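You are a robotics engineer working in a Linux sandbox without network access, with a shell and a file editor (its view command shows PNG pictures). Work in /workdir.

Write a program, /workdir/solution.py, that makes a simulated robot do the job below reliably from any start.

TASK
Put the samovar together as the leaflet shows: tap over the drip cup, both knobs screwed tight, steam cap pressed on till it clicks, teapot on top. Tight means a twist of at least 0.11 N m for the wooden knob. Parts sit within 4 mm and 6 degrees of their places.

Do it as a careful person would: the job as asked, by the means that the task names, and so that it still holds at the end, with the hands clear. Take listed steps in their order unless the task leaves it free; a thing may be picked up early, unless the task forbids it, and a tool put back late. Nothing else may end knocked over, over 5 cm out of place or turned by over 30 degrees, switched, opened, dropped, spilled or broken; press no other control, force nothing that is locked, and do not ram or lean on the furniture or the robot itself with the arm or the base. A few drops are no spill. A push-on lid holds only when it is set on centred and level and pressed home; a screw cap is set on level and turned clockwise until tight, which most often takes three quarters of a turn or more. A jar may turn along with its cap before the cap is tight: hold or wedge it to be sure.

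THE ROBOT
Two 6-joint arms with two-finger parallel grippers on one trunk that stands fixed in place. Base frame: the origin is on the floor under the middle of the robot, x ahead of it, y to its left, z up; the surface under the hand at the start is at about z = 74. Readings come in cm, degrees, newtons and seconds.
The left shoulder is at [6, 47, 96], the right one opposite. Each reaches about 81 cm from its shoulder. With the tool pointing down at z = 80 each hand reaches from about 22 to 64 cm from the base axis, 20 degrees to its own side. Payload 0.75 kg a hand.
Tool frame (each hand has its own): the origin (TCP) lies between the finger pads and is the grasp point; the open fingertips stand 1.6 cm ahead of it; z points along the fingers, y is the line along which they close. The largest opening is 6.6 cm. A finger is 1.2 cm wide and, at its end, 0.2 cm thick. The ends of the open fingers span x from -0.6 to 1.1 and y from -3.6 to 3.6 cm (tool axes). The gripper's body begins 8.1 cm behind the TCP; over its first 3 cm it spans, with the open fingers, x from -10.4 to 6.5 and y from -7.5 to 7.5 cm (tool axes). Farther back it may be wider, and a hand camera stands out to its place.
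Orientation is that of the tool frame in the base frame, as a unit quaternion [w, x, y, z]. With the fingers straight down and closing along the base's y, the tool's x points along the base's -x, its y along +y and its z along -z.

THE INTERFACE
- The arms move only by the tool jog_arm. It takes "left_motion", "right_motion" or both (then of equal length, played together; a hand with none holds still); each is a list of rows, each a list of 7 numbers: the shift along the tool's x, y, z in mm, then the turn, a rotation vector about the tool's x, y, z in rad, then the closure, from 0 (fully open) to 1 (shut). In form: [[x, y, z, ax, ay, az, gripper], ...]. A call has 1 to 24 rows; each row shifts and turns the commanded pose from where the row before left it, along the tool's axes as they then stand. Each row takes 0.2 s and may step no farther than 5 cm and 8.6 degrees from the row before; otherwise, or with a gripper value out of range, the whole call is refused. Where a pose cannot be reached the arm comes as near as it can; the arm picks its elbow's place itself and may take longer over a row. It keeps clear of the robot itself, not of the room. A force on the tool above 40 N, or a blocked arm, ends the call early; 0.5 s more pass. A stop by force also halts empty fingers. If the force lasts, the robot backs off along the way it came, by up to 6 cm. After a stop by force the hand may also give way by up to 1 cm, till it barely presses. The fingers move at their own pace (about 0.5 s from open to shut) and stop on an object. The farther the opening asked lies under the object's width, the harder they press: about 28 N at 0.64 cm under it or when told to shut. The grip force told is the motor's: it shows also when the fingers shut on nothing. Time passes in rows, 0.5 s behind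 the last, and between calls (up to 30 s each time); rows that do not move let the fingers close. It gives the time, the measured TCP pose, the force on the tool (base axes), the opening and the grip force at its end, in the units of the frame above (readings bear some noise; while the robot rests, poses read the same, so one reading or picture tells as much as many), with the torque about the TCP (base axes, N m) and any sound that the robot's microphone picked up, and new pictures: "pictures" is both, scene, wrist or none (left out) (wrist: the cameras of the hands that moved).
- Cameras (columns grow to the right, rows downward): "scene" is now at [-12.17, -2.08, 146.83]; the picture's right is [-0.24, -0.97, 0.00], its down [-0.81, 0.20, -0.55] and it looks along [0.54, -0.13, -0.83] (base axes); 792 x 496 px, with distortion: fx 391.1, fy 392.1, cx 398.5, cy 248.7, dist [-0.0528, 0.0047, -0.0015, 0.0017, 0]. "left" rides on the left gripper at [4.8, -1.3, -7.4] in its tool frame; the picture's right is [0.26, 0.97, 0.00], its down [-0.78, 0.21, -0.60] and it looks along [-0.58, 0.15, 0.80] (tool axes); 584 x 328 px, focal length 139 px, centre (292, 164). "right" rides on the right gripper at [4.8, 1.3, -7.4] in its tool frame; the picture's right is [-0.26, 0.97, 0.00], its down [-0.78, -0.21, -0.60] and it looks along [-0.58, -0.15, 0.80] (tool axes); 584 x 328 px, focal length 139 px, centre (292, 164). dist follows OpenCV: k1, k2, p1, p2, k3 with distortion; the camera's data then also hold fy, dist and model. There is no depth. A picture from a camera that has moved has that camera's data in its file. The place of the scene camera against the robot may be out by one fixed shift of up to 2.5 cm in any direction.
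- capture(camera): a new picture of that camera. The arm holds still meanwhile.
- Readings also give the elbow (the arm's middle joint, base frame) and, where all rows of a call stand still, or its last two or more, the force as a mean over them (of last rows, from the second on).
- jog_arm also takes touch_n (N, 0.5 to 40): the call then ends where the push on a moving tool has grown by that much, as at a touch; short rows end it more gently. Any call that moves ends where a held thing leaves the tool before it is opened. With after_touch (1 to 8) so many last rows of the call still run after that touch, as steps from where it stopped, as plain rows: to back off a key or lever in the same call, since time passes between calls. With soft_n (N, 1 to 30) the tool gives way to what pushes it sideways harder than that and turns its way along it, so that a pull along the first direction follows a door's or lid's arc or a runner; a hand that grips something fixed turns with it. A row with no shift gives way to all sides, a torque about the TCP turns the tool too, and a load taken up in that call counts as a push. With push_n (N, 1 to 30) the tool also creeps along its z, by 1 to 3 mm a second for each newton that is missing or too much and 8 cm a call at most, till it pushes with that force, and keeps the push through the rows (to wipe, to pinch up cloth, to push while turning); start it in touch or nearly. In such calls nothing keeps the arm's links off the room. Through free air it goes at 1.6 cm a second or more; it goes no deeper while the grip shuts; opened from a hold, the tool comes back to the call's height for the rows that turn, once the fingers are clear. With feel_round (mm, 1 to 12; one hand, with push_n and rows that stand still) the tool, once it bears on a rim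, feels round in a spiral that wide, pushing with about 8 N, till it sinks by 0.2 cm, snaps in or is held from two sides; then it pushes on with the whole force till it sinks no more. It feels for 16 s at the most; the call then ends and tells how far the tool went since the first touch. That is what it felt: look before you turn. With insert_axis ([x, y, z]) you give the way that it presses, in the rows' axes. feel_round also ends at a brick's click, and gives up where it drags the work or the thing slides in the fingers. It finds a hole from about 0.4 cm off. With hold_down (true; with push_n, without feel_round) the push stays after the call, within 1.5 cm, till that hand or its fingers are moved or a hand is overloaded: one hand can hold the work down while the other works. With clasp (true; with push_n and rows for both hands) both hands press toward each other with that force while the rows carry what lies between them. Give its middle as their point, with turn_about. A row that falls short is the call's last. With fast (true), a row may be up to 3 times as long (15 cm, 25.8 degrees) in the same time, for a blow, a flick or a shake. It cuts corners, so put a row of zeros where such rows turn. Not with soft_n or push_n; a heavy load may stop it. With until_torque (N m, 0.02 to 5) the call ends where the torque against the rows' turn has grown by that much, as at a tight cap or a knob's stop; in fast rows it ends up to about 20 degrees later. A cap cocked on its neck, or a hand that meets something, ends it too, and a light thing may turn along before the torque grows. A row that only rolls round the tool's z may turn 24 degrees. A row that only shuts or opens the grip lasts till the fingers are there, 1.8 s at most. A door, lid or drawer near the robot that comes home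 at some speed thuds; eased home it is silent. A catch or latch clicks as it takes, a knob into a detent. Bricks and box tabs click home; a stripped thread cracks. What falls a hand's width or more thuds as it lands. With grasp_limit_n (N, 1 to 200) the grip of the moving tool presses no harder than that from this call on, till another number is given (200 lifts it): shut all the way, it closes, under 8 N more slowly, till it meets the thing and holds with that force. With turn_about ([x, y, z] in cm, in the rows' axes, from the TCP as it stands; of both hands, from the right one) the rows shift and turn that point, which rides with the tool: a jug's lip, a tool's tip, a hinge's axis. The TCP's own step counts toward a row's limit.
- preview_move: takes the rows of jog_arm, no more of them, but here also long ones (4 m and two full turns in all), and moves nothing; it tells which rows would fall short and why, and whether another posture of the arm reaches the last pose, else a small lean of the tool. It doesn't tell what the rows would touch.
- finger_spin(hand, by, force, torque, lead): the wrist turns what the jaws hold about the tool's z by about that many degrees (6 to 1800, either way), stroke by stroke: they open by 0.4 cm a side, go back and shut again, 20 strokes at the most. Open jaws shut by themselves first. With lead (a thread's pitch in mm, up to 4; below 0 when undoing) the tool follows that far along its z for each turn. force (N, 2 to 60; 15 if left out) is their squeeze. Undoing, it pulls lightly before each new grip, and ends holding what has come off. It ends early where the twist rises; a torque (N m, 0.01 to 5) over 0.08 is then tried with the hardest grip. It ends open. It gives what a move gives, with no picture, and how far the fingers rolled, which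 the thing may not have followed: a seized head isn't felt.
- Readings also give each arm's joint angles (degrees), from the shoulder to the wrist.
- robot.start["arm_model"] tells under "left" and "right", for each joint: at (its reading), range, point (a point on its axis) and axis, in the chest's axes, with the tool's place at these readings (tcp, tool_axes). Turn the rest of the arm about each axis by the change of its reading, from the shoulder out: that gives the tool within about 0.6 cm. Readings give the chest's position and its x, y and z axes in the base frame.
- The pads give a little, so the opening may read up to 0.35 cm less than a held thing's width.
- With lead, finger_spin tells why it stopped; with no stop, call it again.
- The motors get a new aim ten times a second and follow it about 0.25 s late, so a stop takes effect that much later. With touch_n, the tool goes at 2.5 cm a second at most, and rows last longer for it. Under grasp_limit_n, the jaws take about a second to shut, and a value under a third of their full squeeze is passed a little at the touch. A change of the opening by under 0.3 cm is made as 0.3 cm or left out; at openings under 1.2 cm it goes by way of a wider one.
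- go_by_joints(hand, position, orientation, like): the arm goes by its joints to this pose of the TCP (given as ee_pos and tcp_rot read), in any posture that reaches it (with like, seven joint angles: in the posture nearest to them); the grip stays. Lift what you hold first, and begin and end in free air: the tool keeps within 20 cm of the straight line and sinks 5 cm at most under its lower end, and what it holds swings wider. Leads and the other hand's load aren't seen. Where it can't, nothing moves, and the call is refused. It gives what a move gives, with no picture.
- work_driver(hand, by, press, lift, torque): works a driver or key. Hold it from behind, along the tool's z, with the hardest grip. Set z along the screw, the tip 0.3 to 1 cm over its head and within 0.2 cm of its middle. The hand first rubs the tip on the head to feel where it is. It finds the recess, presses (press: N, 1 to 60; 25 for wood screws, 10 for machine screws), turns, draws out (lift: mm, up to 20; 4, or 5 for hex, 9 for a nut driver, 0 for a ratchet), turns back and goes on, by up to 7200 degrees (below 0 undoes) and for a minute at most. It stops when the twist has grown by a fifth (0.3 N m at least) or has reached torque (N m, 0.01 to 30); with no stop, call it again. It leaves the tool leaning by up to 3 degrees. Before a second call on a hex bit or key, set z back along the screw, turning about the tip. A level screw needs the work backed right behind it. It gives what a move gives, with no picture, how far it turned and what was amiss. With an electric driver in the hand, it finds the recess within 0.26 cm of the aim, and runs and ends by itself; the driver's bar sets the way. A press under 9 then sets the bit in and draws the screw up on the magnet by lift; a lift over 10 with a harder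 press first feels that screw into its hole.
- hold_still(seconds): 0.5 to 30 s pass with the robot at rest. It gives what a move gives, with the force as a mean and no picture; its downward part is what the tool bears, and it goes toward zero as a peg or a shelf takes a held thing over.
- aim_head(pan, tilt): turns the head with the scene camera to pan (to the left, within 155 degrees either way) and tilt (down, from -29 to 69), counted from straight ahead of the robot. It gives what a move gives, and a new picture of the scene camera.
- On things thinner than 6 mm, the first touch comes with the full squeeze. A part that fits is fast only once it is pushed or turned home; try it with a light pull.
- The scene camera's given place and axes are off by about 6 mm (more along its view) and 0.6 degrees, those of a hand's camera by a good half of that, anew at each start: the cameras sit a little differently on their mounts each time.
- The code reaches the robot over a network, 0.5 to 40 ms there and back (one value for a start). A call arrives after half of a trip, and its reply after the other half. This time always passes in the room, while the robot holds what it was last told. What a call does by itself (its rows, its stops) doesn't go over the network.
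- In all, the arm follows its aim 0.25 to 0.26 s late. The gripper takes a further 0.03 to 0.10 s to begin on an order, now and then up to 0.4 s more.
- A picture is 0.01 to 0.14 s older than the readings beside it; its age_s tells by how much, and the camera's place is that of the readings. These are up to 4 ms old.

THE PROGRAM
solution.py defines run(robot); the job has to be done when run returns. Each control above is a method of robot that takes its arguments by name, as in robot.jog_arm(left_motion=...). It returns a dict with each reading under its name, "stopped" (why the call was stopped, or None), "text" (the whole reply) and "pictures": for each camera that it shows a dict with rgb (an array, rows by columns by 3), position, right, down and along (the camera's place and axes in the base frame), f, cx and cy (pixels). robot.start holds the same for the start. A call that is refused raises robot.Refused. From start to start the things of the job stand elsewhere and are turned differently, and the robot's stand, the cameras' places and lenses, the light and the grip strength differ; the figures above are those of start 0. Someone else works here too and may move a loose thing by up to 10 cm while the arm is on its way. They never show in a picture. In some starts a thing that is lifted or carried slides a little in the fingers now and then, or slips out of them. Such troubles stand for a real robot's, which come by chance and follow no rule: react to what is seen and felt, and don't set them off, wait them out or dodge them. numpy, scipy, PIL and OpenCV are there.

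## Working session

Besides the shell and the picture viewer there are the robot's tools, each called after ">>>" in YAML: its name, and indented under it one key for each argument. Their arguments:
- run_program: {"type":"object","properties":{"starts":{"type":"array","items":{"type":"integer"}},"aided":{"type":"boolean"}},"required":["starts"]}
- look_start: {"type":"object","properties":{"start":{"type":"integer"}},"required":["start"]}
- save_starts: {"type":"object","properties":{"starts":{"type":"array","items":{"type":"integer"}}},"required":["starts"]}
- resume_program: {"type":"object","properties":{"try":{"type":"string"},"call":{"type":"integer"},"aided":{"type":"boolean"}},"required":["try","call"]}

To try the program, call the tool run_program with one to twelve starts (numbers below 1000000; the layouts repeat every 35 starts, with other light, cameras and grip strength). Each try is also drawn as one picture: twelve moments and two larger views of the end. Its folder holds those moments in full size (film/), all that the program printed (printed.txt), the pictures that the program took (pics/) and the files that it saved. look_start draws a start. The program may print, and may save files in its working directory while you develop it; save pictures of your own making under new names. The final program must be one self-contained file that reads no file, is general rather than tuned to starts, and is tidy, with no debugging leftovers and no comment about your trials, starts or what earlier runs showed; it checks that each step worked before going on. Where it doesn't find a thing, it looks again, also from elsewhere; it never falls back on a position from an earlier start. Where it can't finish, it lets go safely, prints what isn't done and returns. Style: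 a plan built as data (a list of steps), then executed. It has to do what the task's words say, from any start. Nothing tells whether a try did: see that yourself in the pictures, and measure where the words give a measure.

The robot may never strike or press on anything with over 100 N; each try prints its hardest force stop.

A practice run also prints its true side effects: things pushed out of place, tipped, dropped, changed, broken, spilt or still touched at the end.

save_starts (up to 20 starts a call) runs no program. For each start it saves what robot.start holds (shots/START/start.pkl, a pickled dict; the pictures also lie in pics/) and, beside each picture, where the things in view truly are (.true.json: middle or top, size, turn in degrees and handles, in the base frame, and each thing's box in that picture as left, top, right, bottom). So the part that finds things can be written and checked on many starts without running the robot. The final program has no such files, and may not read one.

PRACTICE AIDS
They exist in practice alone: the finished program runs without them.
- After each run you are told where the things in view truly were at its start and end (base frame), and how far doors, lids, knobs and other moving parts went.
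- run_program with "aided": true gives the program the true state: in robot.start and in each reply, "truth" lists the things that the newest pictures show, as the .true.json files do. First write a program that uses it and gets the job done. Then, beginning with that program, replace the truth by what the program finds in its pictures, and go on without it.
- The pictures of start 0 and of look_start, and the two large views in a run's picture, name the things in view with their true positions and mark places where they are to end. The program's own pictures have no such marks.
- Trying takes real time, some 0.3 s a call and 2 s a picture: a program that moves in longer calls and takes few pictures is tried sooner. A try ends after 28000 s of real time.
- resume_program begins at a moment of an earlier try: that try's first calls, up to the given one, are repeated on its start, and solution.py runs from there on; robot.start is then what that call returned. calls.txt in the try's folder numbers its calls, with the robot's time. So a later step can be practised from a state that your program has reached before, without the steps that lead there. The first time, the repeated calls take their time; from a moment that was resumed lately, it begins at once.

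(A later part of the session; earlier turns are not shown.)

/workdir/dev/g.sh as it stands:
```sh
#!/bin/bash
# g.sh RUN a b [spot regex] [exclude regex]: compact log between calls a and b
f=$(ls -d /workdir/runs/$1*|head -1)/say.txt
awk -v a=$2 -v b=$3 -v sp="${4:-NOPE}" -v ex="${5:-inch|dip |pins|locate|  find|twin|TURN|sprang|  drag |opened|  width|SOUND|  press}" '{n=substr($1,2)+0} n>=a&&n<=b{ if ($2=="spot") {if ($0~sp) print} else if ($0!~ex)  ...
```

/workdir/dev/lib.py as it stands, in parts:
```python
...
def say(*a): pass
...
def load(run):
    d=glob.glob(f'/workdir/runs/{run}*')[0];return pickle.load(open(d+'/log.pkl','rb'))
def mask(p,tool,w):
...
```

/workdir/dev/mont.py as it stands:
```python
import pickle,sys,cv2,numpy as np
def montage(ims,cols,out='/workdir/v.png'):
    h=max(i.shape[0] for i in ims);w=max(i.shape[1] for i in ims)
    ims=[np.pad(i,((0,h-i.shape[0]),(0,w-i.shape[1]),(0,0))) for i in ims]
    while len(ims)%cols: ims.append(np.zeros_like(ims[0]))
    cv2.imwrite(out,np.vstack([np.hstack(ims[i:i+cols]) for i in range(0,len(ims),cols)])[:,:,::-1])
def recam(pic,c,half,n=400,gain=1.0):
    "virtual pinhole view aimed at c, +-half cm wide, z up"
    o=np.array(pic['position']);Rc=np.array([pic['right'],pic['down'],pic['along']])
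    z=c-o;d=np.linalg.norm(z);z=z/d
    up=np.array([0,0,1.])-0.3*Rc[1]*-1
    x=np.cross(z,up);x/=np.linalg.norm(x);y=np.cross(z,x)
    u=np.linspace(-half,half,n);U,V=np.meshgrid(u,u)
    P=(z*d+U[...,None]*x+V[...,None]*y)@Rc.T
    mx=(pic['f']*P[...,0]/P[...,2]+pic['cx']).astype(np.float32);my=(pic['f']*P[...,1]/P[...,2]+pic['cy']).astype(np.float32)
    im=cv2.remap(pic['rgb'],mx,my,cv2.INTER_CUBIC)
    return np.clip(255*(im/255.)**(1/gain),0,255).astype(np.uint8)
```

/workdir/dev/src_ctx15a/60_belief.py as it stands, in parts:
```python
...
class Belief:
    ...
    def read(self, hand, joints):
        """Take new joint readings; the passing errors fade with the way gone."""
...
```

```bash
cd /workdir/dev; W=200 ./g.sh 043_start228 526 550 "NOPE" "inch|dip |pins|locate|  find|twin|TURN|sprang|SOUND|  press|turn "; cat > kt.py <<'E'
# kt.py RUN...: changes of the key's true yaw against the urn after it is seated
exec(open('lib.py').read())
import glob
for r in sys.argv[1:]:
  for d in sorted(glob.glob('/workdir/runs/'+r+'*')):
    n=d.split('/')[-1]
    try: L,V=load(n)
    except Exception as e: continue
    S={}
    for line in open(d+'/say.txt'):
        if ' STEP ' in line or ' SLIDE ' in line or ' LEG ' in line: S[int(line[1:line.index(']')])]=' '.join(line.split()[1:4])
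    last=None;out=[]
    for i,l in enumerate(L,1):
        if not l: continue
        T={t['name']:t for t in l[2].get('truth',[])}
        k=[t for nme,t in T.items() if 'key' in nme and 'block' not in nme];u=[t for nme,t in T.items() if 'urn' in nme]
        if k and u and abs(k[0]['centre'][2]-86.7)<.25:
            rel=(k[0]['yaw']-u[0]['yaw']+90)%180-90
            if last is None: out.append(f'{i}:{rel:.0f}');last=rel
            elif abs(rel-last)>=2: out.append(f"{i}:{rel:.0f}({S[max(j for j in S if j<i)]})");last=rel
    print(n,*out)
E
python3 kt.py 043 040 036 037 038 039 2>&1 | cut -c1-260
```

```text
[526] placed first knob [0. 0. -0.6 0.26 0.07 -149.23] T c [37.7, -5.8, 94.6] tilt 0 yaw -129.0 be [0.08 -0.14 -0.02]
[526] yaw doubt urn 0.8609743682622033
[526] misfit urn [0.14 0.14 0.02 0.05 -0.19 0.64] T c [33.9, 0.0, 88.3] tilt 0 yaw -85.0 be [-0.01 -0.14 -0.01]
[526] aside 0.1719167615832778
[526] yaw doubt tap key 1.2196468332312111
[526] misfit tap key [0.05 -0.03 0.01 0.29 -0.25 179.01] T c [25.5, -0.8, 86.7] tilt 0 yaw -85.0 be [-0.08 -0.02 -0.]
[526] aside 0.04874872568110511
[526] yaw doubt ring lid 0.90604546790548
[526] misfit ring lid [-0.03 0.1 -0. 0.09 0.21 -4.39] T c [37.7, 0.4, 93.5] tilt 0 yaw -90.0 be [0.05 -0.13 -0.02]
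[526] aside 0.07957581998413618
[526] SLIDE ring lid left cost 1.0 True [37.73 0.27 91.78] yaw -90 -> [37.73 0.27 91.78] yaw -86 tilt 20
[536] pick ring lid left miss [0.01 -0.12 -0.02 0. 0. 0.] [-51.41 29.32 70.97 -12.64 61.46 23.48] T c [37.7, 0.4, 93.5] tilt 0 yaw -90.0 be [0.05 -0.05 -0.03]
[538] width 5.81
[540] drag [0.08 -0.13 -0.02 0.01 0.02 -0.36] 5.81 [1.0, -1.5, 1.0]
[541] drag [0.08 -0.13 -0.01 -0.13 -0.11 -0.26] 5.82 [2.7, -3.4, 1.3]
[542] drag [0.08 -0.13 -0.01 -0.13 -0.11 -0.26] 5.81 [0.8, -2.2, -1.1]
[544] opened [0. 0.12 0.1 -0.38 -0.06 0.19]
[546] dragged [0.05 0. -0. -0.06 0.09 1.49] T c [37.8, 0.4, 93.5] tilt 0 yaw -84.0 be [-0.01 -0.07 -0.02]
[546] yaw doubt ring lid 5.988600354525005
[549] misfit ring lid [-0.02 0.13 0.01 0.03 0.17 -0.4] T c [37.8, 0.4, 93.5] tilt 0 yaw -84.0 be [0.03 -0.03 -0.01]
[549] aside 0.1142828848963227
[549] yaw doubt urn 0.4801811753482646
[549] misfit urn [0.03 0.17 0.01 -0.03 -0.19 2.13] T c [33.9, 0.0, 88.3] tilt 0 yaw -86.0 be [0.01 0.03 -0.01]
[549] aside 0.151670517159384
[549] yaw doubt tap key 1.218955248953616
[549] misfit tap key [0.04 -0.03 0.01 0.23 -0.21 179.] T c [25.5, -0.6, 86.7] tilt 0 yaw -91.0 be [-0.02 -0.43 0.02]
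[549] aside 0.04130347256034336
[549] yaw doubt ring lid 0.5383172654578764
[549] misfit ring lid [-0.02 0.12 0.01 0.05 0.15 -0.39] T c [37.8, 0.4, 93.5] tilt 0 yaw -84.0 be [0.02 -0.03 -0.01]
[549] aside 0.10969885821227751
[549] STEP second knob t 892.8
[549] LEG second knob left cost 0.5 True [40. 35. 74.] -> [37. 7. 93.] yaw 66 lean 0 tilt 0
043_start223 326:-7
043_start224 390:-1
043_start225 361:0
043_start226 333:0 741:-30(SLIDE urn left)
043_start227 296:-1
043_start228 347:0 543:-5(SLIDE ring lid)
043_start229 341:-1
043_start230
043_start231 292:1
043_start232 323:1
043_start233 340:0 424:2(LEG first knob)
043_start234 338:2
040_start211 346:1
040_start212 291:0
040_start213 394:1
040_start214 388:-1
040_start215 495:4 667:6(LEG first knob)
040_start216 352:1
040_start217 299:0
040_start218 532:0
040_start219 381:0
040_start220
040_start221 373:0
040_start222 352:0
036_start171
036_start176
036_start177 331:1
036_start181 334:0
036_start182 305:0
036_start183 532:-1
036_start184
036_start185 325:1
036_start186 415:8 886:5(SLIDE ring lid)
036_start192 281:1
036_start193 340:2 1236:0(LEG teapot right)
036_start194 355:0
037_start192 601:1
038_start171 417:0
038_start176 315:1 320:-3(LEG tap key)
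038_start182 292:0 617:2(LEG second knob)
038_start183 500:2
038_start184 378:0
038_start185 313:0
038_start186 369:0
038_start194 373:1 692:-1(LEG second knob)
038_start195 388:0
038_start196 290:0
038_start197 291:0
038_start198 355:1
039_start199 314:0
039_start200 305:0
039_start201 261:0 665:-2(SLIDE ring lid)
039_start202 323:0
039_start203 327:1 620:-1(LEG second knob)
039_start204 318:1 499:-1(LEG first knob)
039_start205 276:1
039_start206 385:-1
039_start207 513:8
039_start208 397:0
039_start209 285:0
039_start210 350:1
```

```bash
cd /workdir/dev; cat src/30_marks.py src/40_vision.py; grep -n "KEY" src/50_parts.py; cat lib.py; cat views.py; grep -l "SLIDE tap key" /workdir/runs/*/say.txt
```

```text
# ---------------------------------------------------------------- marks
# A mark is a run of points on a part's edge. Each row holds a point, the edge's direction, the way
# outward across it, the side from which it shows, and the tint in which the inside exceeds the outside.

BRIGHT, DARK, WARM, COOL, BROWN, EITHER, LINE, GLINT = range(8)
TINTS = np.array([[.4, .4, .2], [-.2, -.6, -.2], [.9, -.4, -.5], [-.9, .4, .5], [.5, -1, 0],
                  [.4, .4, .2], [.4, .4, .2], [-.3, -.3, -.4]])


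def mark(points, along, outward, facing, tint):
    columns = [np.broadcast_to(column, points.shape) for column in (points, along, outward, facing)]
    return np.hstack(columns + [np.full((len(points), 1), tint)])


def ring(radius, z, tint, side=0, at=(0, 0)):
    """A level circle, seen all round (side 0) or only on its near (1) or far (-1) side."""
    angles = np.linspace(0, 2 * np.pi, int(16 + 10 * radius), endpoint=False)
    out = np.c_[np.cos(angles), np.sin(angles), 0 * angles]
    return mark(out * radius + [*at, z], np.cross(Z, out), out, side * out if side else Z, tint)


def line(start, end, outward, tint, facing=(0, 0, 0), pitch=.4):
    start, end = np.array(start, float), np.array(end, float)
    count = int(np.ceil(norm(end - start) / pitch)) + 1
    points = np.linspace(start, end, count + 2)[1:-1]
    return mark(points, unit(end - start), np.array(outward, float), np.array(facing, float), tint)


def outline(profile, tint, eye, frame=np.eye(4), ends=True):
    """The outline of a body turned from (radius, z) points, rising, about the z of frame."""
    eye = apply(inv(frame), eye[None])[0]
    rows, faces = [np.zeros((0, 13))], [(0, -1)]
    for (r0, z0), (r1, z1) in zip(profile, profile[1:]):
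        flare = (r1 - r0) / (z1 - z0)
        faces.append((1, -flare))
        cosine = (r0 + flare * (eye[2] - z0)) / max(np.hypot(*eye[:2]), 1e-6)
        if abs(cosine) < .97:
            for angle in np.arctan2(eye[1], eye[0]) + np.array([1, -1]) * np.arccos(cosine):
                out = np.array([np.cos(angle), np.sin(angle), 0])
                rows.append(line(out * r0 + Z * z0, out * r1 + Z * z1, out - flare * Z, tint, pitch=.2 + r0 / 12))
    faces.append((0, 1))
    for (radius, z), below, above in list(zip(profile, faces, faces[1:]))[slice(None) if ends else slice(1, -1)]:
        if below[0] * above[1] > below[1] * above[0]:
            edge = ring(radius, z, tint)
            normals = [unit(edge[:, 6:9] * out + Z * up) for out, up in (below, above)]
            shown = [((eye - edge[:, :3]) * normal).sum(1) > 0 for normal in normals]
            edge[:, 6:9], edge[:, 9:12] = normals[0] + normals[1], 0
            rows.append(edge[shown[0] != shown[1]])
    rows = np.vstack(rows)
    rows[:, :12] = (rows[:, :12].reshape(-1, 3) @ frame[:3, :3].T).reshape(-1, 12)
    rows[:, :3] += frame[:3, 3]
    return rows


def rod(start, end, radius, tint, eye):
    """The two flanks of a round rod."""
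    start, end = np.array(start, float), np.array(end, float)
    side = unit(np.cross(end - start, eye - start))
    return np.vstack([line(start + radius * out, end + radius * out, out, tint) for out in (side, -side)])


def hidden(points, eye, drums):
    """Which points lie behind or in upright drums (x, y, radius, bottom, top) as seen from eye."""
    out = np.zeros(len(points), bool)
    ray = eye - points
    rise = np.where(abs(ray[:, 2]) < 1e-6, 1e-6, ray[:, 2])
    flat = np.maximum((ray[:, :2] ** 2).sum(1), 1e-9)
    for x, y, radius, bottom, top in drums:
        cuts = (np.array([[bottom], [top]]) - points[:, 2]) / rise
        first, last = np.maximum(cuts.min(0), 0), np.minimum(cuts.max(0), 1)
        offset = points[:, :2] - (x, y)
        nearest = np.clip(-(offset * ray[:, :2]).sum(1) / flat, first, np.maximum(first, last))
        out |= (first < last) & (norm(offset + nearest[:, None] * ray[:, :2], axis=1) < radius)
    return out
# ---------------------------------------------------------------- vision

ROUNDS = ((5, 1.5), (3, 1.), (2, .7), (1.5, .7), (1.5, .7))  # pixels of reach and blur in each round of a fit


class Picture:
    """A camera's picture with the camera's pose (x right, y down, z along)."""

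    def __init__(self, data, pose=None):
        self.rgb = np.asarray(data['rgb'], np.float32)
        self.focal = np.array([data['f'], data.get('fy', data['f'])])
        self.centre = np.array([data['cx'], data['cy']], float)
        self.dist = np.array(data.get('dist', np.zeros(5)), float)
        if pose is None:
            pose = np.eye(4)
            pose[:3, :3] = Rotation.from_matrix(np.c_[data['right'], data['down'], data['along']]).as_matrix()
            pose[:3, 3] = data['position']
        self.pose = pose
        self.free = np.ones(self.rgb.shape[:2], np.uint8)
        self.blurred, self.camera = {}, None

    def project(self, points):
        local = (points - self.pose[:3, 3]) @ self.pose[:3, :3]
        flat = local[..., :2] / np.maximum(local[..., 2:], .05)
        if self.dist.any():
            k1, k2, p1, p2, k3 = self.dist
            x, y = np.moveaxis(np.clip(flat, -2, 2), -1, 0)
            square = x * x + y * y
            gain = 1 + square * (k1 + square * (k2 + square * k3))
            flat = np.stack([x * gain + 2 * p1 * x * y + p2 * (square + 2 * x * x),
                             y * gain + 2 * p2 * x * y + p1 * (square + 2 * y * y)], -1)
        return flat * self.focal + self.centre - .5

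    def on_level(self, pixels, z):
        """Where the rays through pixels meet the level z."""
        pixels = np.asarray(pixels, float).reshape(-1, 1, 2)
        flat = cv2.undistortPoints((pixels + .5 - self.centre) / self.focal, np.eye(3), self.dist)[:, 0]
        rays = np.c_[flat, np.ones(len(flat))] @ self.pose[:3, :3].T
        return self.pose[:3, 3] + rays * (z - self.pose[2, 3]) / np.minimum(rays[:, 2:], -1e-3)

    def sees(self, pixels):
        height, width = self.free.shape
        column, row = np.moveaxis(np.rint(np.clip(pixels, -9, 9999)).astype(int), -1, 0)
        inside = (column > 1) & (column < width - 2) & (row > 1) & (row < height - 2)
        return inside & (self.free[row * inside, column * inside] > 0)

    def colours(self, pixels, blur):
        if blur not in self.blurred:
            self.blurred[blur] = cv2.GaussianBlur(self.rgb, (0, 0), blur)
        grid = pixels.reshape(-1, pixels.shape[-2], 2).astype(np.float32)
        pieces = [cv2.remap(self.blurred[blur], grid[i:i + 30000], None, cv2.INTER_LINEAR,
                            borderMode=cv2.BORDER_REPLICATE) for i in range(0, len(grid), 30000)]
        return np.vstack(pieces).reshape(pixels.shape[:-1] + (3,))

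    def response(self, pixels, normals, tints, blur):
        """How strongly the picture shows each mark at pixels (mark, trial, 2)."""
        reach = normals[:, None] * max(blur, .9)
        weights = TINTS[tints][:, None]
        inner, outer = ((self.colours(pixels + sign * reach, blur) * weights).sum(-1) for sign in (-1, 1))
        out = np.where(tints[:, None] == EITHER, abs(inner - outer), inner - outer)
        thin = tints >= LINE
        if thin.any():
            inner, middle, outer = ((self.colours(pixels[thin] + k * reach[thin], blur) * weights[thin]).sum(-1)
                                    for k in (-1.7, 0, 1.7))
            out[thin] = (inner + outer - 2 * middle - .5 * abs(inner - outer)) * blur * 1.5
        return out


def placed_marks(picture, shape, pose, screens=()):
    """A shape's marks that should show: base points, pixels, outward normals in the picture and tints."""
    eye = apply(inv(pose), picture.pose[None, :3, 3])[0]
    marks = shape.marks(eye)
    marks = marks[((eye - marks[:, :3]) * marks[:, 9:12]).sum(1) >= 0]
    marks = marks[~hidden(marks[:, :3], eye, shape.opaque)]
    points = apply(pose, marks[:, :3])
    pixels = picture.project(points)
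    keep = picture.sees(pixels)
    for other, other_pose in screens:
        back = inv(other_pose)
        keep &= ~hidden(apply(back, points), apply(back, picture.pose[None, :3, 3])[0], other.screen)
    marks, points, pixels = marks[keep], points[keep], pixels[keep]
    tangents, outward = (picture.project(points + .02 * marks[:, k:k + 3] @ pose[:3, :3].T) - pixels for k in (3, 6))
    normals = unit(tangents[:, ::-1] * [1, -1])
    normals *= np.where((normals * outward).sum(1) < 0, -1, 1)[:, None]
    return points, pixels, normals, marks[:, 12].astype(int)


def edge_offsets(picture, pixels, normals, tints, reach, blur):
    """How far along its normal each mark's edge lies, in pixels, and how plain it is (0 to 1)."""
    trials = np.arange(-reach - .5, reach + .6, .5)
    strength = picture.response(pixels[:, None] + normals[:, None] * trials[:, None], normals, tints, blur)
    peak = (strength[:, 1:-1] >= strength[:, :-2]) & (strength[:, 1:-1] > strength[:, 2:])
    merit = np.where(peak, strength[:, 1:-1], 0) * np.exp(-(trials[1:-1] / reach) ** 2)
    best = merit.argmax(1) + 1
    before, top, after = (strength[np.arange(len(best)), best + k] for k in (-1, 0, 1))
    offsets = trials[best] + .25 * np.clip((before - after) / np.minimum(before - 2 * top + after, -1e-6), -2, 2)
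    return offsets, np.clip((top - 3) / 9, 0, 1) * (merit.max(1) > 0)


def pixel_slopes(picture, points, normals, origin):
    """How each mark moves along its normal for a nudge of the part about origin."""
    pixels = picture.project(points)
    slopes = np.stack([((picture.project(points + .01 * axis) - pixels) * normals).sum(1) / .01
                       for axis in np.eye(3)], 1)
    return np.hstack([slopes, np.cross(points - origin, slopes)])


def refine(picture, shape, pose, prior, doubt, screens=(), rounds=ROUNDS):
    """Fit a shape to the picture's edges, starting at pose and held by a prior with covariance doubt.

    Returns the pose, the picture's information about it, the share of marks found and their number.
    """
    stiffness = inv(doubt)
    for reach, blur in rounds:
        points, pixels, normals, tints = placed_marks(picture, shape, pose, screens)
        if len(points) < 8:
            return pose, np.zeros((6, 6)), 0., 0
        offsets, plain = edge_offsets(picture, pixels, normals, tints, reach, blur)
        slopes = pixel_slopes(picture, points, normals, pose[:3, 3])
        pull, step, misses = between(pose, prior), np.zeros(6), offsets * .4
        for _ in range(5):
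            weights = plain / (1 + (misses / (.3 * reach)) ** 2) ** 2 / (.5 + .1 * reach ** 2)
            information = slopes.T * weights @ slopes
            step = np.linalg.solve(information + stiffness, slopes.T * weights @ offsets + stiffness @ pull)
            misses = offsets - slopes @ step
        pose = nudge(pose, step)
    found = plain * np.exp(-(misses / .8) ** 2)
    return pose, information, found.mean(), len(points)


def best_turn(picture, shape, pose, swing, screens=()):
    """The pose, turned about its own axis by up to swing degrees, whose marks show best, and whether plainly so."""
    def votes_for(turned):
        _, pixels, normals, tints = placed_marks(picture, shape, turned, screens)
        return (np.tanh(picture.response(pixels[:, None], normals, tints, .7) / 15) - .25).sum() if len(pixels) else 0

    yaws = np.arange(-swing, swing, 1.2)
    votes = np.array([votes_for(turned) for turned in pose @ turn(Z, yaws)])
    best = yaws[votes.argmax()]
    return pose @ turn(Z, best), votes.max() > max(7, votes[abs(wrap(yaws - best)) > 4].max() + 5)


def best_fitted_turn(picture, shape, pose, screens):
    """The best of the fits that start from turns about the shape's own axis, and whether it is plainly the best."""
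    fits = [refine(picture, shape, start, start, spread(.15, .15, .5, 2), screens, ROUNDS[1:4])
            for start in pose @ turn(Z, range(-16, 17, 4))]
    poses, merits = np.array([fit[0] for fit in fits]), np.array([seen * (share - .3) for _, _, share, seen in fits])
    best = poses[merits.argmax()]
    return best, merits.max() > merits[abs(turn_from(best, poses)) > 3].max(initial=0) + 4


def fits_better(picture, shape, pose, other, screens):
    """Whether plainly more of a shape's marks show when it is turned as in one pose than as in the other."""
    shares, counts = zip(*(refine(picture, shape, start, start, spread(.15, .15, .5, .05), screens, ROUNDS[1:])[2:] for start in (pose, other)))
    return (shares[0] - shares[1]) * min(counts) > 6


def search(picture, shape, guess, span, yaws=(0,), screens=(), depths=(-.9, 0, .9), count=5):
    """The best few poses of a shape among shifts across the view within span of guess, turns and depths."""
    sight = guess[:3, 3] + shape.height * guess[:3, 2] - picture.pose[:3, 3]
    pitch = 1.6 * norm(sight) / picture.focal[0]
    steps = np.arange(-np.ceil(span / pitch), np.ceil(span / pitch) + 1) * pitch
    across = unit(np.cross(picture.pose[:3, 1], sight))
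    shifts = (steps[:, None, None] * across + steps[:, None] * np.cross(unit(sight), across)).reshape(-1, 3)
    found = []
    for yaw, depth in itertools.product(yaws, depths):
        pose = nudge(guess, np.r_[depth * unit(sight), 0, 0, np.radians(yaw)])
        points, _, normals, tints = placed_marks(picture, shape, pose, screens)
        if len(points) < 8:
            continue
        pick = slice(None, None, len(points) // 120 + 1)
        pixels = picture.project(points[pick, None] + shifts)
        merit = np.tanh(picture.response(pixels, normals[pick], tints[pick], 1.5) / 20) * picture.sees(pixels)
        merit = merit.mean(0).reshape(len(steps), -1).astype(np.float32)
        peaks = np.flatnonzero(merit == cv2.dilate(merit, np.ones((5, 5))))
        found += [(merit.flat[k], shift(shifts[k]) @ pose) for k in peaks[np.argsort(-merit.flat[peaks])[:3]]]
    return [pose for _, pose in sorted(found, key=lambda item: -item[0])[:count]]


def likely_poses(picture, shape, prior, doubt, screens):
    """Where to start fits of a shape: at its prior, and where a search leads if that is in much doubt."""
    pixel = norm(prior[:3, 3] + prior[:3, 2] * shape.height - picture.pose[:3, 3]) / picture.focal[0]
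    span, swing = 2.8 * np.sqrt(np.linalg.eigvalsh(doubt[:3, :3])[-1]), 2.3 * np.sqrt(doubt[5, 5])
    pitch = min(5 * pixel / max(shape.radius, 1), .25)
    if span < 3 * pixel and swing < pitch:
        return [prior]
    yaws = np.degrees(np.arange(-int(swing / pitch), int(swing / pitch) + 1) * pitch)
    return [prior] + search(picture, shape, prior, span, yaws, screens, (-.9, 0, .9) if span > 1.5 else (0,), 4)
96:KEY = Shape(
import glob,sys
for f in sorted(glob.glob('/workdir/dev/src/*.py'))+['/workdir/dev/devhooks.py']: exec(compile(open(f).read(),f,'exec'))
from mont import montage
def say(*a): pass
SH={n:(KNOB if n=='knob' else PARTS[n].shape) for n in TN.values()}
def load(run):
    d=glob.glob(f'/workdir/runs/{run}*')[0];return pickle.load(open(d+'/log.pkl','rb'))
def mask(p,tool,w):
    for hull, side in itertools.product(FINGER_HULLS, (1, -1)):
        c=apply(tool,(np.array(hull)+Y*w/2)*[1,side,1]);cv2.fillConvexPoly(p.free,cv2.convexHull(np.clip(p.project(c),-3e3,3e3).astype(np.int32)),0)
    p.free=cv2.erode(p.free,np.ones((5,5)));p.free[285:]=0
def truecam(r,h,P0,mount,skip=()):
    p=Picture(r['pictures'][h],P0.copy());mask(p,P0@inv(mount),r[h+'_width'])
    A=[(SH[TN[t['name']]],tpose(t),t) for t in r['truth'] if t['name'] in TN]
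    T=[(s,g) for s,g,t in A if t['tilt'] in (0,92) and norm(g[:3,3]-P0[:3,3])<60 and TN[t['name']] not in skip]
    def marks():
        L=[placed_marks(p,s,g,[(a,b) for a,b,_ in A if b is not g]) for s,g in T];return [np.concatenate(x) for x in zip(*L)]
    if not T or len(marks()[0])<60: return None
    for reach,blur in ((9,2.5),(7,2.),(5,1.5),(4,1.5),(3,1.),(2,.7),(1.5,.7),(1.5,.7)):
        P,px,nr,ti=marks();off,pl=edge_offsets(p,px,nr,ti,reach,blur);J=-pixel_slopes(p,P,nr,p.pose[:3,3]);e=off*.4
        for _ in range(5):
            w=pl/(1+(e/(.3*reach))**2)**2;H=J.T*w@J+np.diag([1,1,1,300,300,300]);d=np.linalg.solve(H,J.T*w@off);e=off-J@d
        p.pose=nudge(p.pose,d)
    return p.pose,(pl*np.exp(-(e/.8)**2)).mean(),len(P),H
def mounts(LOGV,start):
    r=pickle.load(open(f'/workdir/shots/{start%35}/start.pkl','rb'))
    M={}
    for i,name,camera,cp,pose,_,_,_ in LOGV:
        if name in HANDS: M[name]=inv(pose)@cp
    return M
# views.py RUN call[:name] ... : raw picture (call) or overlay (call:name)
exec(open('lib.py').read())
L,V=load(sys.argv[1]);ims=[]
for a in sys.argv[2:]:
    i,_,n=a.partition(':');i=int(i)
    vs=[v for v in V if v[0]==i and (not n or v[1].startswith(n) or v[1].endswith(n))]
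    r=L[i-1][2];h=vs[0][2].split()[0] if vs else list(r['pictures'])[0]
    if not n:
        im=r['pictures'][h]['rgb'];im=np.clip(255*(im/255.)**.75,0,255).astype(np.uint8);ims+=[cv2.resize(im[:300,0:300],(300,300)),im[:300,284:584]] if h!='scene' else [im[100:400,100:400],im[100:400,400:700]];continue
    _,name,camera,cp,pose,others,good,share=vs[-1];p=Picture(r['pictures'][h],cp)
    if h!='scene':
        M=mounts(V,0);mask(p,cp@inv(M[h]),r[h+'_width'])
    im=overlay(p,PARTS[name].shape,pose,300,[(PARTS[n].shape,g) for n,g in others]);cv2.putText(im,f'{i} {name} {share:.2f}',(2,12),0,.45,(255,255,255));ims.append(im)
montage(ims,4)
```

```bash
cd /workdir/dev; cat src/50_parts.py; cat devhooks.py
```

```text
# ---------------------------------------------------------------- parts
# A part's origin is the middle of its underside. The tap, the drip cup and the steam nipple lie toward -y.

STUDS = [(6.2, 0), (-6.2, 0)]
NIPPLE = (0, -5.8)
SOCKET = (0, -12.25)


class Shape:
    """What a part looks like (marks, opaque drums) and what room it takes (solid drums, with a bore)."""

    def __init__(self, height, edges, solid, opaque=(), outlines=lambda eye: [], screen=None):
        self.height = height
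        self.edges = edges
        self.outlines = outlines
        self.opaque = opaque
        self.solid = np.array([(*drum, -9)[:6] for drum in solid], float)
        self.screen = screen or [(x, y, radius + .1, low, high) for x, y, radius, low, high, _ in self.solid]
        self.radius = (np.hypot(*self.solid[:, :2].T) + self.solid[:, 2]).max()

    def marks(self, eye):
        return np.vstack(self.edges + self.outlines(eye))


def plate_edges():
    sides = [turn(Z, angle)[:3, :3] for angle in (0, 90, 180, 270)]
    return ([line(side @ [-6, 6, 1.68], side @ [6, 6, 1.68], side @ Y, WARM) for side in sides[:2] + sides[3:]]
            + [line([s * 2.4, -6, 1.68], [s * 6, -6, 1.68], -Y, WARM) for s in (1, -1)]
            + [line([s * 2.04, -7, 1.32], [s * 2.04, -12.5, 1.32], s * X, WARM) for s in (1, -1)])


def urn_outline(eye):
    handles = [rod([s * 11.63, -2.2, 10.47], [s * 11.63, 2.2, 10.47], .87, WARM, eye) for s in (1, -1)]
    pipes = [rod([0, y0, z0], [0, y1, z1], .5, WARM, eye) for y0, z0, y1, z1 in ((-8.6, 5, -10.8, 5), (-15.1, 4, -15.2, 2.4))]
    return handles + pipes + [outline([(1.08, 3.7), (1.14, 6.3)], WARM, eye, shift(SOCKET, 0), ends=False)]


def key_outline(eye):
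    bow = [(.8, 3.05), (1.6, 4.33), (1.46, 5.64), (0, 6.3)]
    rows = [outline([(.45, 0), (.6, 2.4), (.9, 2.45), (.9, 2.75)], WARM, eye)]
    for side, face, ((x0, z0), (x1, z1)) in itertools.product((1, -1), (Y, -Y), zip(bow, bow[1:])):
        start, end = np.array([side * x0, 0, z0]) + .27 * face, np.array([side * x1, 0, z1]) + .27 * face
        rim = unit(np.array([side * (z1 - z0), 0, x0 - x1]))
        if (eye - start) @ rim * ((eye - start) @ face) < 0:
            rows.append(line(start, end, rim + face, WARM, pitch=.25))
    return rows


def knob_outline(eye):
    rows = outline([(1., 0), (1., 1.15), (1.22, 1.6), (1.23, 3.02), (.66, 3.55)], BROWN, eye)
    rows[rows[:, 2] < .1, 12] = WARM
    return [rows]


def stud_outlines(eye, knobs):
    return [KNOB.marks(eye - (*at, 1)) + np.r_[at, 1, [0] * 10] if at in knobs
            else outline([(.29, 1.), (.29, 1.75)], COOL, eye, shift(at, 0)) for at in STUDS]


def lid_pins(knobs=(), rings=()):
    """What shows the lid's turn, with or without its rings: the nipple, and the studs or the knobs that sit on them."""
    opaque = LID.opaque + [(*at, radius, low + 1, high + 1) for at in knobs for _, _, radius, low, high in KNOB.opaque]
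    return Shape(LID.height, [*rings, LID.edges[-1]], LID.solid, opaque, lambda eye: stud_outlines(eye, knobs))


def teapot_outline(eye):
    body = [(2.8, .3), (3.6, 1.2), (4.27, 2.4), (4.6, 3.8), (4.46, 5), (3.83, 6.1), (3.48, 6.8)]
    spout = [(5, 3.78, .68), (5.96, 4.5, .55), (6.31, 6.18, .45), (7.3, 7.45, .45)]
    handle = [(-4.6, 5.95, .43), (-5.69, 6.52, .43), (-7.06, 5.68, .43), (-6.93, 4.3, .43)]
    rows = np.vstack([rod([x0, 0, z0], [x1, 0, z1], radius, BRIGHT, eye)
                      for bends in (spout, handle) for (x0, z0, radius), (x1, z1, _) in zip(bends, bends[1:])])
    behind = hidden(rows[:, :3], eye, [(0, 0, 2.75, 5, 7.9), (0, 0, 3.8, 2, 6.1)])
    return [outline(body, BRIGHT, eye, ends=False), rows[~behind]]


FOOT = Shape(
    6.2, plate_edges() + [ring(4.25, 6.2, WARM, -1), ring(4.2, 6.2, BRIGHT, 1), ring(3.6, 6.2, DARK),
                          ring(2.66, 3.02, WARM, at=(0, -15.15))],
    [(0, 0, 4.25, 3.8, 6.2, 3.55), (0, 0, 4.25, 1.7, 3.8, 2.8), (0, 0, 6.3, 0, 1.7), (0, -8, 2.4, .8, 1.4),
     (0, -11.5, 2.4, .8, 1.4), (0, -15.15, 2.7, 0, 3.1)] + [(x, y, 2.2, 0, 1.7) for x in (-4.4, 4.4) for y in (-4.4, 4.4)],
    opaque=[(0, 0, 3.4, 1.8, 6.1), (0, 0, 4.1, 1.8, 5.5), (0, -15.15, 2.3, 1.5, 2.8)])
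PAN = Shape(
    2., [ring(2.6, 2, BRIGHT), ring(2.39, 2, DARK), ring(.53, 2, BRIGHT)],
    [(0, 0, 2.6, 0, 2, 2.35), (0, 0, 2.6, 0, .25), (0, 0, .55, 0, 2)], screen=[(0, 0, 2.7, 0, 2)])
GRATE = Shape(
    2.8, [ring(3.35, .3, DARK, -1), ring(3.35, 0, DARK, 1)],
    [(0, 0, 3.35, 0, .35), (0, 0, .6, 0, 2.8)], opaque=[(0, 0, .7, 0, 2.8)])
URN = Shape(
    17.8, [ring(8.05, 12.96, WARM, -1), ring(7.45, 12.96, DARK), ring(2.47, 17.8, BRIGHT), ring(2.1, 17.8, DARK),
           ring(1.16, 6.5, WARM, at=SOCKET), ring(.67, 6.5, DARK, at=SOCKET)],
    [(0, 0, 8.4, 4, 13), (0, 0, 6.8, 1.5, 4), (0, 0, 3.4, 0, 1.5), (0, 0, 2.4, 13, 17.8, 2.1), (0, -9.5, 1.2, 4.4, 5.6),
     (*SOCKET, 1.15, 3.5, 6.5), (0, -14, .7, 4.2, 5.5), (0, -15.1, .6, 2.2, 5)]
    + [(s * x, y, 1.3, 7.5, top) for s in (1, -1) for x, top in ((9.4, 9.5), (11.3, 11.4)) for y in (-2.2, 0, 2.2)],
    opaque=[(0, 0, 2.05, 3, 17.7), (0, 0, 7.3, 2, 12.8), (0, 0, 8., 5, 11.5)],
    outlines=urn_outline)
KEY = Shape(
    6.3, [], [(0, 0, .6, 0, 2.4), (0, 0, .9, 2.4, 2.8)] + [(x, 0, .35, 3 + abs(x), 6.3 - abs(x) / 2) for x in np.arange(-1.25, 1.3, .5)],
    opaque=[(0, 0, .8, 2.5, 2.7)] + [(x, 0, .22, 2.8 + 1.2 * abs(x), 6.1 - abs(x) / 2) for x in np.arange(-1.2, 1.3, .3)],
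    outlines=key_outline, screen=[(0, 0, .9, 0, 3), (0, 0, 1.6, 3, 6.3)])
LID = Shape(
    3.4, [ring(8.1, .9, WARM), ring(7.56, 1, LINE), ring(3.97, 1, LINE), ring(2.55, 3.4, DARK), ring(.27, 1.84, DARK, at=NIPPLE)],
    [(0, 0, 8.1, 0, 1, 2.55), (0, 0, 2.95, 1, 3.4, 2.55), (*NIPPLE, .5, 1, 1.9)] + [(*at, .3, 1, 1.7) for at in STUDS],
    opaque=[(0, 0, 2.45, 1, 3.3), (0, 0, 2.9, 1.1, 2.9)], outlines=lambda eye: stud_outlines(eye, ()))
LID_RINGS = Shape(3.4, LID.edges[:-1], LID.solid, LID.opaque)
KNOB = Shape(
    3.6, [ring(1.01, .13, GLINT, 1)], [(0, 0, 1.05, 0, 1.3), (0, 0, 1.25, 1.3, 3.6)],
    opaque=[(0, 0, .95, .05, 1.6), (0, 0, 1.18, 1.65, 3.05)], outlines=knob_outline)
CAP_PROFILE = [(.89, 0), (.92, 1.59), (.43, 2.1)]
CAP = Shape(2.1, [ring(.95, 1.59, BRIGHT, 1)], [(0, 0, .95, 0, 2.1)], outlines=lambda eye: [outline(CAP_PROFILE, WARM, eye)])
CAP_BEFORE_BRASS = Shape(
    2.1, [ring(.95, 1.59, EITHER, 1), ring(.43, 2.1, EITHER)], CAP.solid, outlines=lambda eye: [outline(CAP_PROFILE, EITHER, eye)])
CROWN = Shape(
    4.5, [ring(4.25, 4.5, WARM), ring(2.57, 3.19, DARK)],
    [(0, 0, 4.25, 3.2, 4.5, 4.05), (0, 0, 4.25, 2.8, 3.2, 2.55), (0, 0, 2.9, 0, 2.8, 2.55)],
    screen=[(0, 0, 4.35, 2.8, 4.5), (0, 0, 3, 0, 2.8)])
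TEAPOT = Shape(
    7.9, [ring(2.78, 7.95, BRIGHT, -1), ring(2.34, 7.91, DARK, 1), ring(2.37, 6.8, DARK, -1)],
    [(0, 0, 4.55, 2, 5.4), (0, 0, 3.4, 0, 2), (0, 0, 3.7, 5.4, 6.3), (0, 0, 2.7, 6.3, 7.9, 2.24), (5.3, 0, 1, 2.5, 4.5),
     (6.8, 0, 1.1, 4, 7.8), (-4.8, 0, .9, 2.4, 6.9), (-6.5, 0, 1, 2.8, 6.9)],
    opaque=[(0, 0, 1.9, 1, 6), (0, 0, 4.2, 2.6, 5.2)], outlines=teapot_outline)
TEAPOT_LID = Shape(
    3.3, [ring(2.8, .7, BRIGHT, -1), ring(2.8, .6, BRIGHT, 1), ring(2.59, .87, LINE, 1)],
    [(0, 0, 2.1, 0, .6), (0, 0, 2.8, .6, 1), (0, 0, 1.8, 1, 1.5), (0, 0, .78, 1.5, 3.3)], opaque=[(0, 0, .8, 1.5, 3.3)])
BLOCK = Shape(
    2.2, [line(side @ [-a, b, 2.2], side @ [a, b, 2.2], side @ Y, WARM, -side @ Y)
          for side, a, b in [(turn(Z, angle)[:3, :3], *((3, 2), (2, 3))[angle // 90 % 2]) for angle in (0, 90, 180, 270)]],
    [(x, 0, 2.5, 0, 2.2) for x in (-1.3, 1.3)])
LEAFLET = Shape(
    27., [np.zeros((0, 13))], [(x, y, radius, bottom, top) for y, radius, bottom, top in ((0, 10.5, 0, 9), (1, 7.5, 9, 18), (2, 4.5, 18, 27))
                               for x in np.linspace(radius - 22, 22 - radius, 7)] + [(x, -7, 3.5, 0, 9) for x in (-19, 19)])
import pickle,sys,traceback
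np.set_printoptions(precision=2,suppress=True,linewidth=200)
LOG=[];VIEWS=[];TRUTH={}
TN={'samovar foot':'foot','ash pan':'ash pan','iron grate':'grate','samovar urn':'urn','tap key':'tap key','ring lid':'ring lid','wooden knob':'knob','steam cap':'steam cap','samovar crown':'crown','small teapot':'teapot','small teapot lid':'teapot lid','key block':'key block'}
TOFF={'foot':[0,5.9,0],'urn':[0,3.8,0],'teapot':[-.045,0,0]}
TH={'foot':6.2,'ash pan':2,'grate':2.8,'urn':17.8,'tap key':6.3,'ring lid':3.4,'knob':3.6,'steam cap':2.1,'crown':4.5,'teapot':7.9,'teapot lid':3.3,'key block':2.2}
def say(*a):
    with open('say.txt','a') as f: print(f'[{len(LOG)}]',*a,file=f)
def tpose(t):
    n=TN[t['name']]
    if t['tilt']>45: return shift(t['centre'])@turn(Z,t['yaw'])@turn(Y,t['tilt'])@shift(0,0,-TH[n]/2)
    return shift(t['centre'])@turn(Z,t['yaw'])@shift(TOFF.get(n,[0,0,0]))@shift(0,0,-TH[n]/2)
def record(rig,control,arguments):
    r=rig.reply;LOG.append((control,arguments if control!='jog_arm' else None,{**{k:v for k,v in r.items() if k!='arm_model'},'aims':{h:a.aim for h,a in getattr(rig,'arms',{}).items()}}))
    if r['stopped']: say('STOPPED',control,r['stopped'])
    for l in r['text'].split('\n'):
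        if 'sound' in l or 'hear' in l or 'microphone' in l: say('SOUND',l)
def record_shot(rig,shot):
    rig.reply={**rig.reply,**shot};record(rig,'capture',None)
def true_of(rig,name):
    n='knob' if 'knob' in name else name
    c=[t for t in rig.reply.get('truth',[]) if TN.get(t['name'])==n]
    if c: return min(c,key=lambda t:norm(tpose(t)[:3,3]-rig.belief.pose(name)[:3,3]))
def overlay(p,shape,pose,n=300,screens=()):
    half=max(shape.radius,shape.height/2)*1.15+.8
    c=pose[:3,3]+pose[:3,2]*shape.height*.6;o=p.pose[:3,3]
    z=unit(c-o);d=norm(c-o);x=unit(np.cross(p.pose[:3,1],z));y=np.cross(z,x)
    u=np.linspace(-half,half,n);U,V=np.meshgrid(u,u)
    im=cv2.remap(p.rgb,p.project(c+U[...,None]*x+V[...,None]*y).astype(np.float32),None,cv2.INTER_CUBIC)
    im=np.clip(255*(np.maximum(im,0)/255)**.75,0,255).astype(np.uint8)
    P,px,nr,ti=placed_marks(p,shape,pose,screens)
    if len(P):
        off,pl=edge_offsets(p,px,nr,ti,1.5,.7)
        for Q,a,b in zip(P-o,off,pl):
            uv=(np.array([Q@x,Q@y])/(Q@z)*d/half+1)*(n-1)/2
            cv2.circle(im,tuple(np.rint(np.clip(uv,-999,999)*4).astype(int)),5,(0,0,255) if b>.3 and abs(a)<.7 else (255,0,0),-1,cv2.LINE_AA,2)
    return im
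def trace_spot(rig,picture,camera,name,shape,screens,pose,step,share,seen,count,surprise,good):
    t=true_of(rig,name) if name not in HANDS else None
    d=norm(pose[:3,3]-picture.pose[:3,3])
    say('    spot',name.ljust(11),'ok ' if good else 'BAD',f'd{d:.0f} sh{share:.2f} n{seen}/{count} sur{surprise:.1f}',step[:3],np.degrees(step[3:]).round(1),'' if t is None else f"true-fit {tpose(t)[:3,3]-pose[:3,3]} yaw {wrap(t['yaw']-heading(pose[:3,0])):.0f} tilt {t['tilt']}")
    VIEWS.append((len(LOG),name,camera,picture.pose.copy(),pose.copy(),[(n,rig.belief.pose(n)) for n in rig.known if n!=name],good,share))
def dump():
    pickle.dump((LOG,VIEWS),open('log.pkl','wb'))
def true_gap(w,name):
    t=true_of(w,name)
    if not t: return ''
    return f"TRUE z {t['foot_top_z']} c {t['centre']} tilt {t['tilt']} yaw {t['yaw']} belief-err {w.belief.pose(name)[:3,3]-tpose(t)[:3,3]}"
def checkpoint(w,step):
    say('STEP',step.part,'t',w.reply['time'])
    st={k:v for k,v in w.__dict__.items() if k not in ('robot','arms','reply')}
    arms={h:{k:v for k,v in a.__dict__.items() if k not in ('call','belief')} for h,a in w.arms.items()}
    with open(f'ck{len(LOG)}.pkl','wb') as f: pickle.dump(({**st,'belief':w.belief.__dict__,'held':None},arms,step.part),f)
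def restore(robot,path):
    st,arms,part=pickle.loads(path);w=Builder.__new__(Builder);w.__dict__.update(st);w.belief=Belief.__new__(Belief);w.belief.__dict__.update(st['belief'])
    w.__dict__.setdefault('handled',set(PARTS));w.__dict__.setdefault('failed',[]);w.__dict__.setdefault('last_seats',{})
    w.robot,w.reply=robot,robot.start;w.arms={h:Arm(h,w.call,w.belief) for h in HANDS}
    for h in HANDS: w.arms[h].__dict__.update(arms[h])
    return w,part
```

```bash
cd /workdir/dev; python3 views.py 043_start226 "337:tap key" "402:tap key" "734:tap key" "748:tap key" "768:tap key" "786:tap key" "905:tap key" "729:tap key"; cp ../v.png ../v1.png; python3 views.py 043_start228 "353:tap key" "418:tap key" "685:tap key" "719:tap key" "772:tap key" "818:tap key" 353
```

```text
(no output)
```

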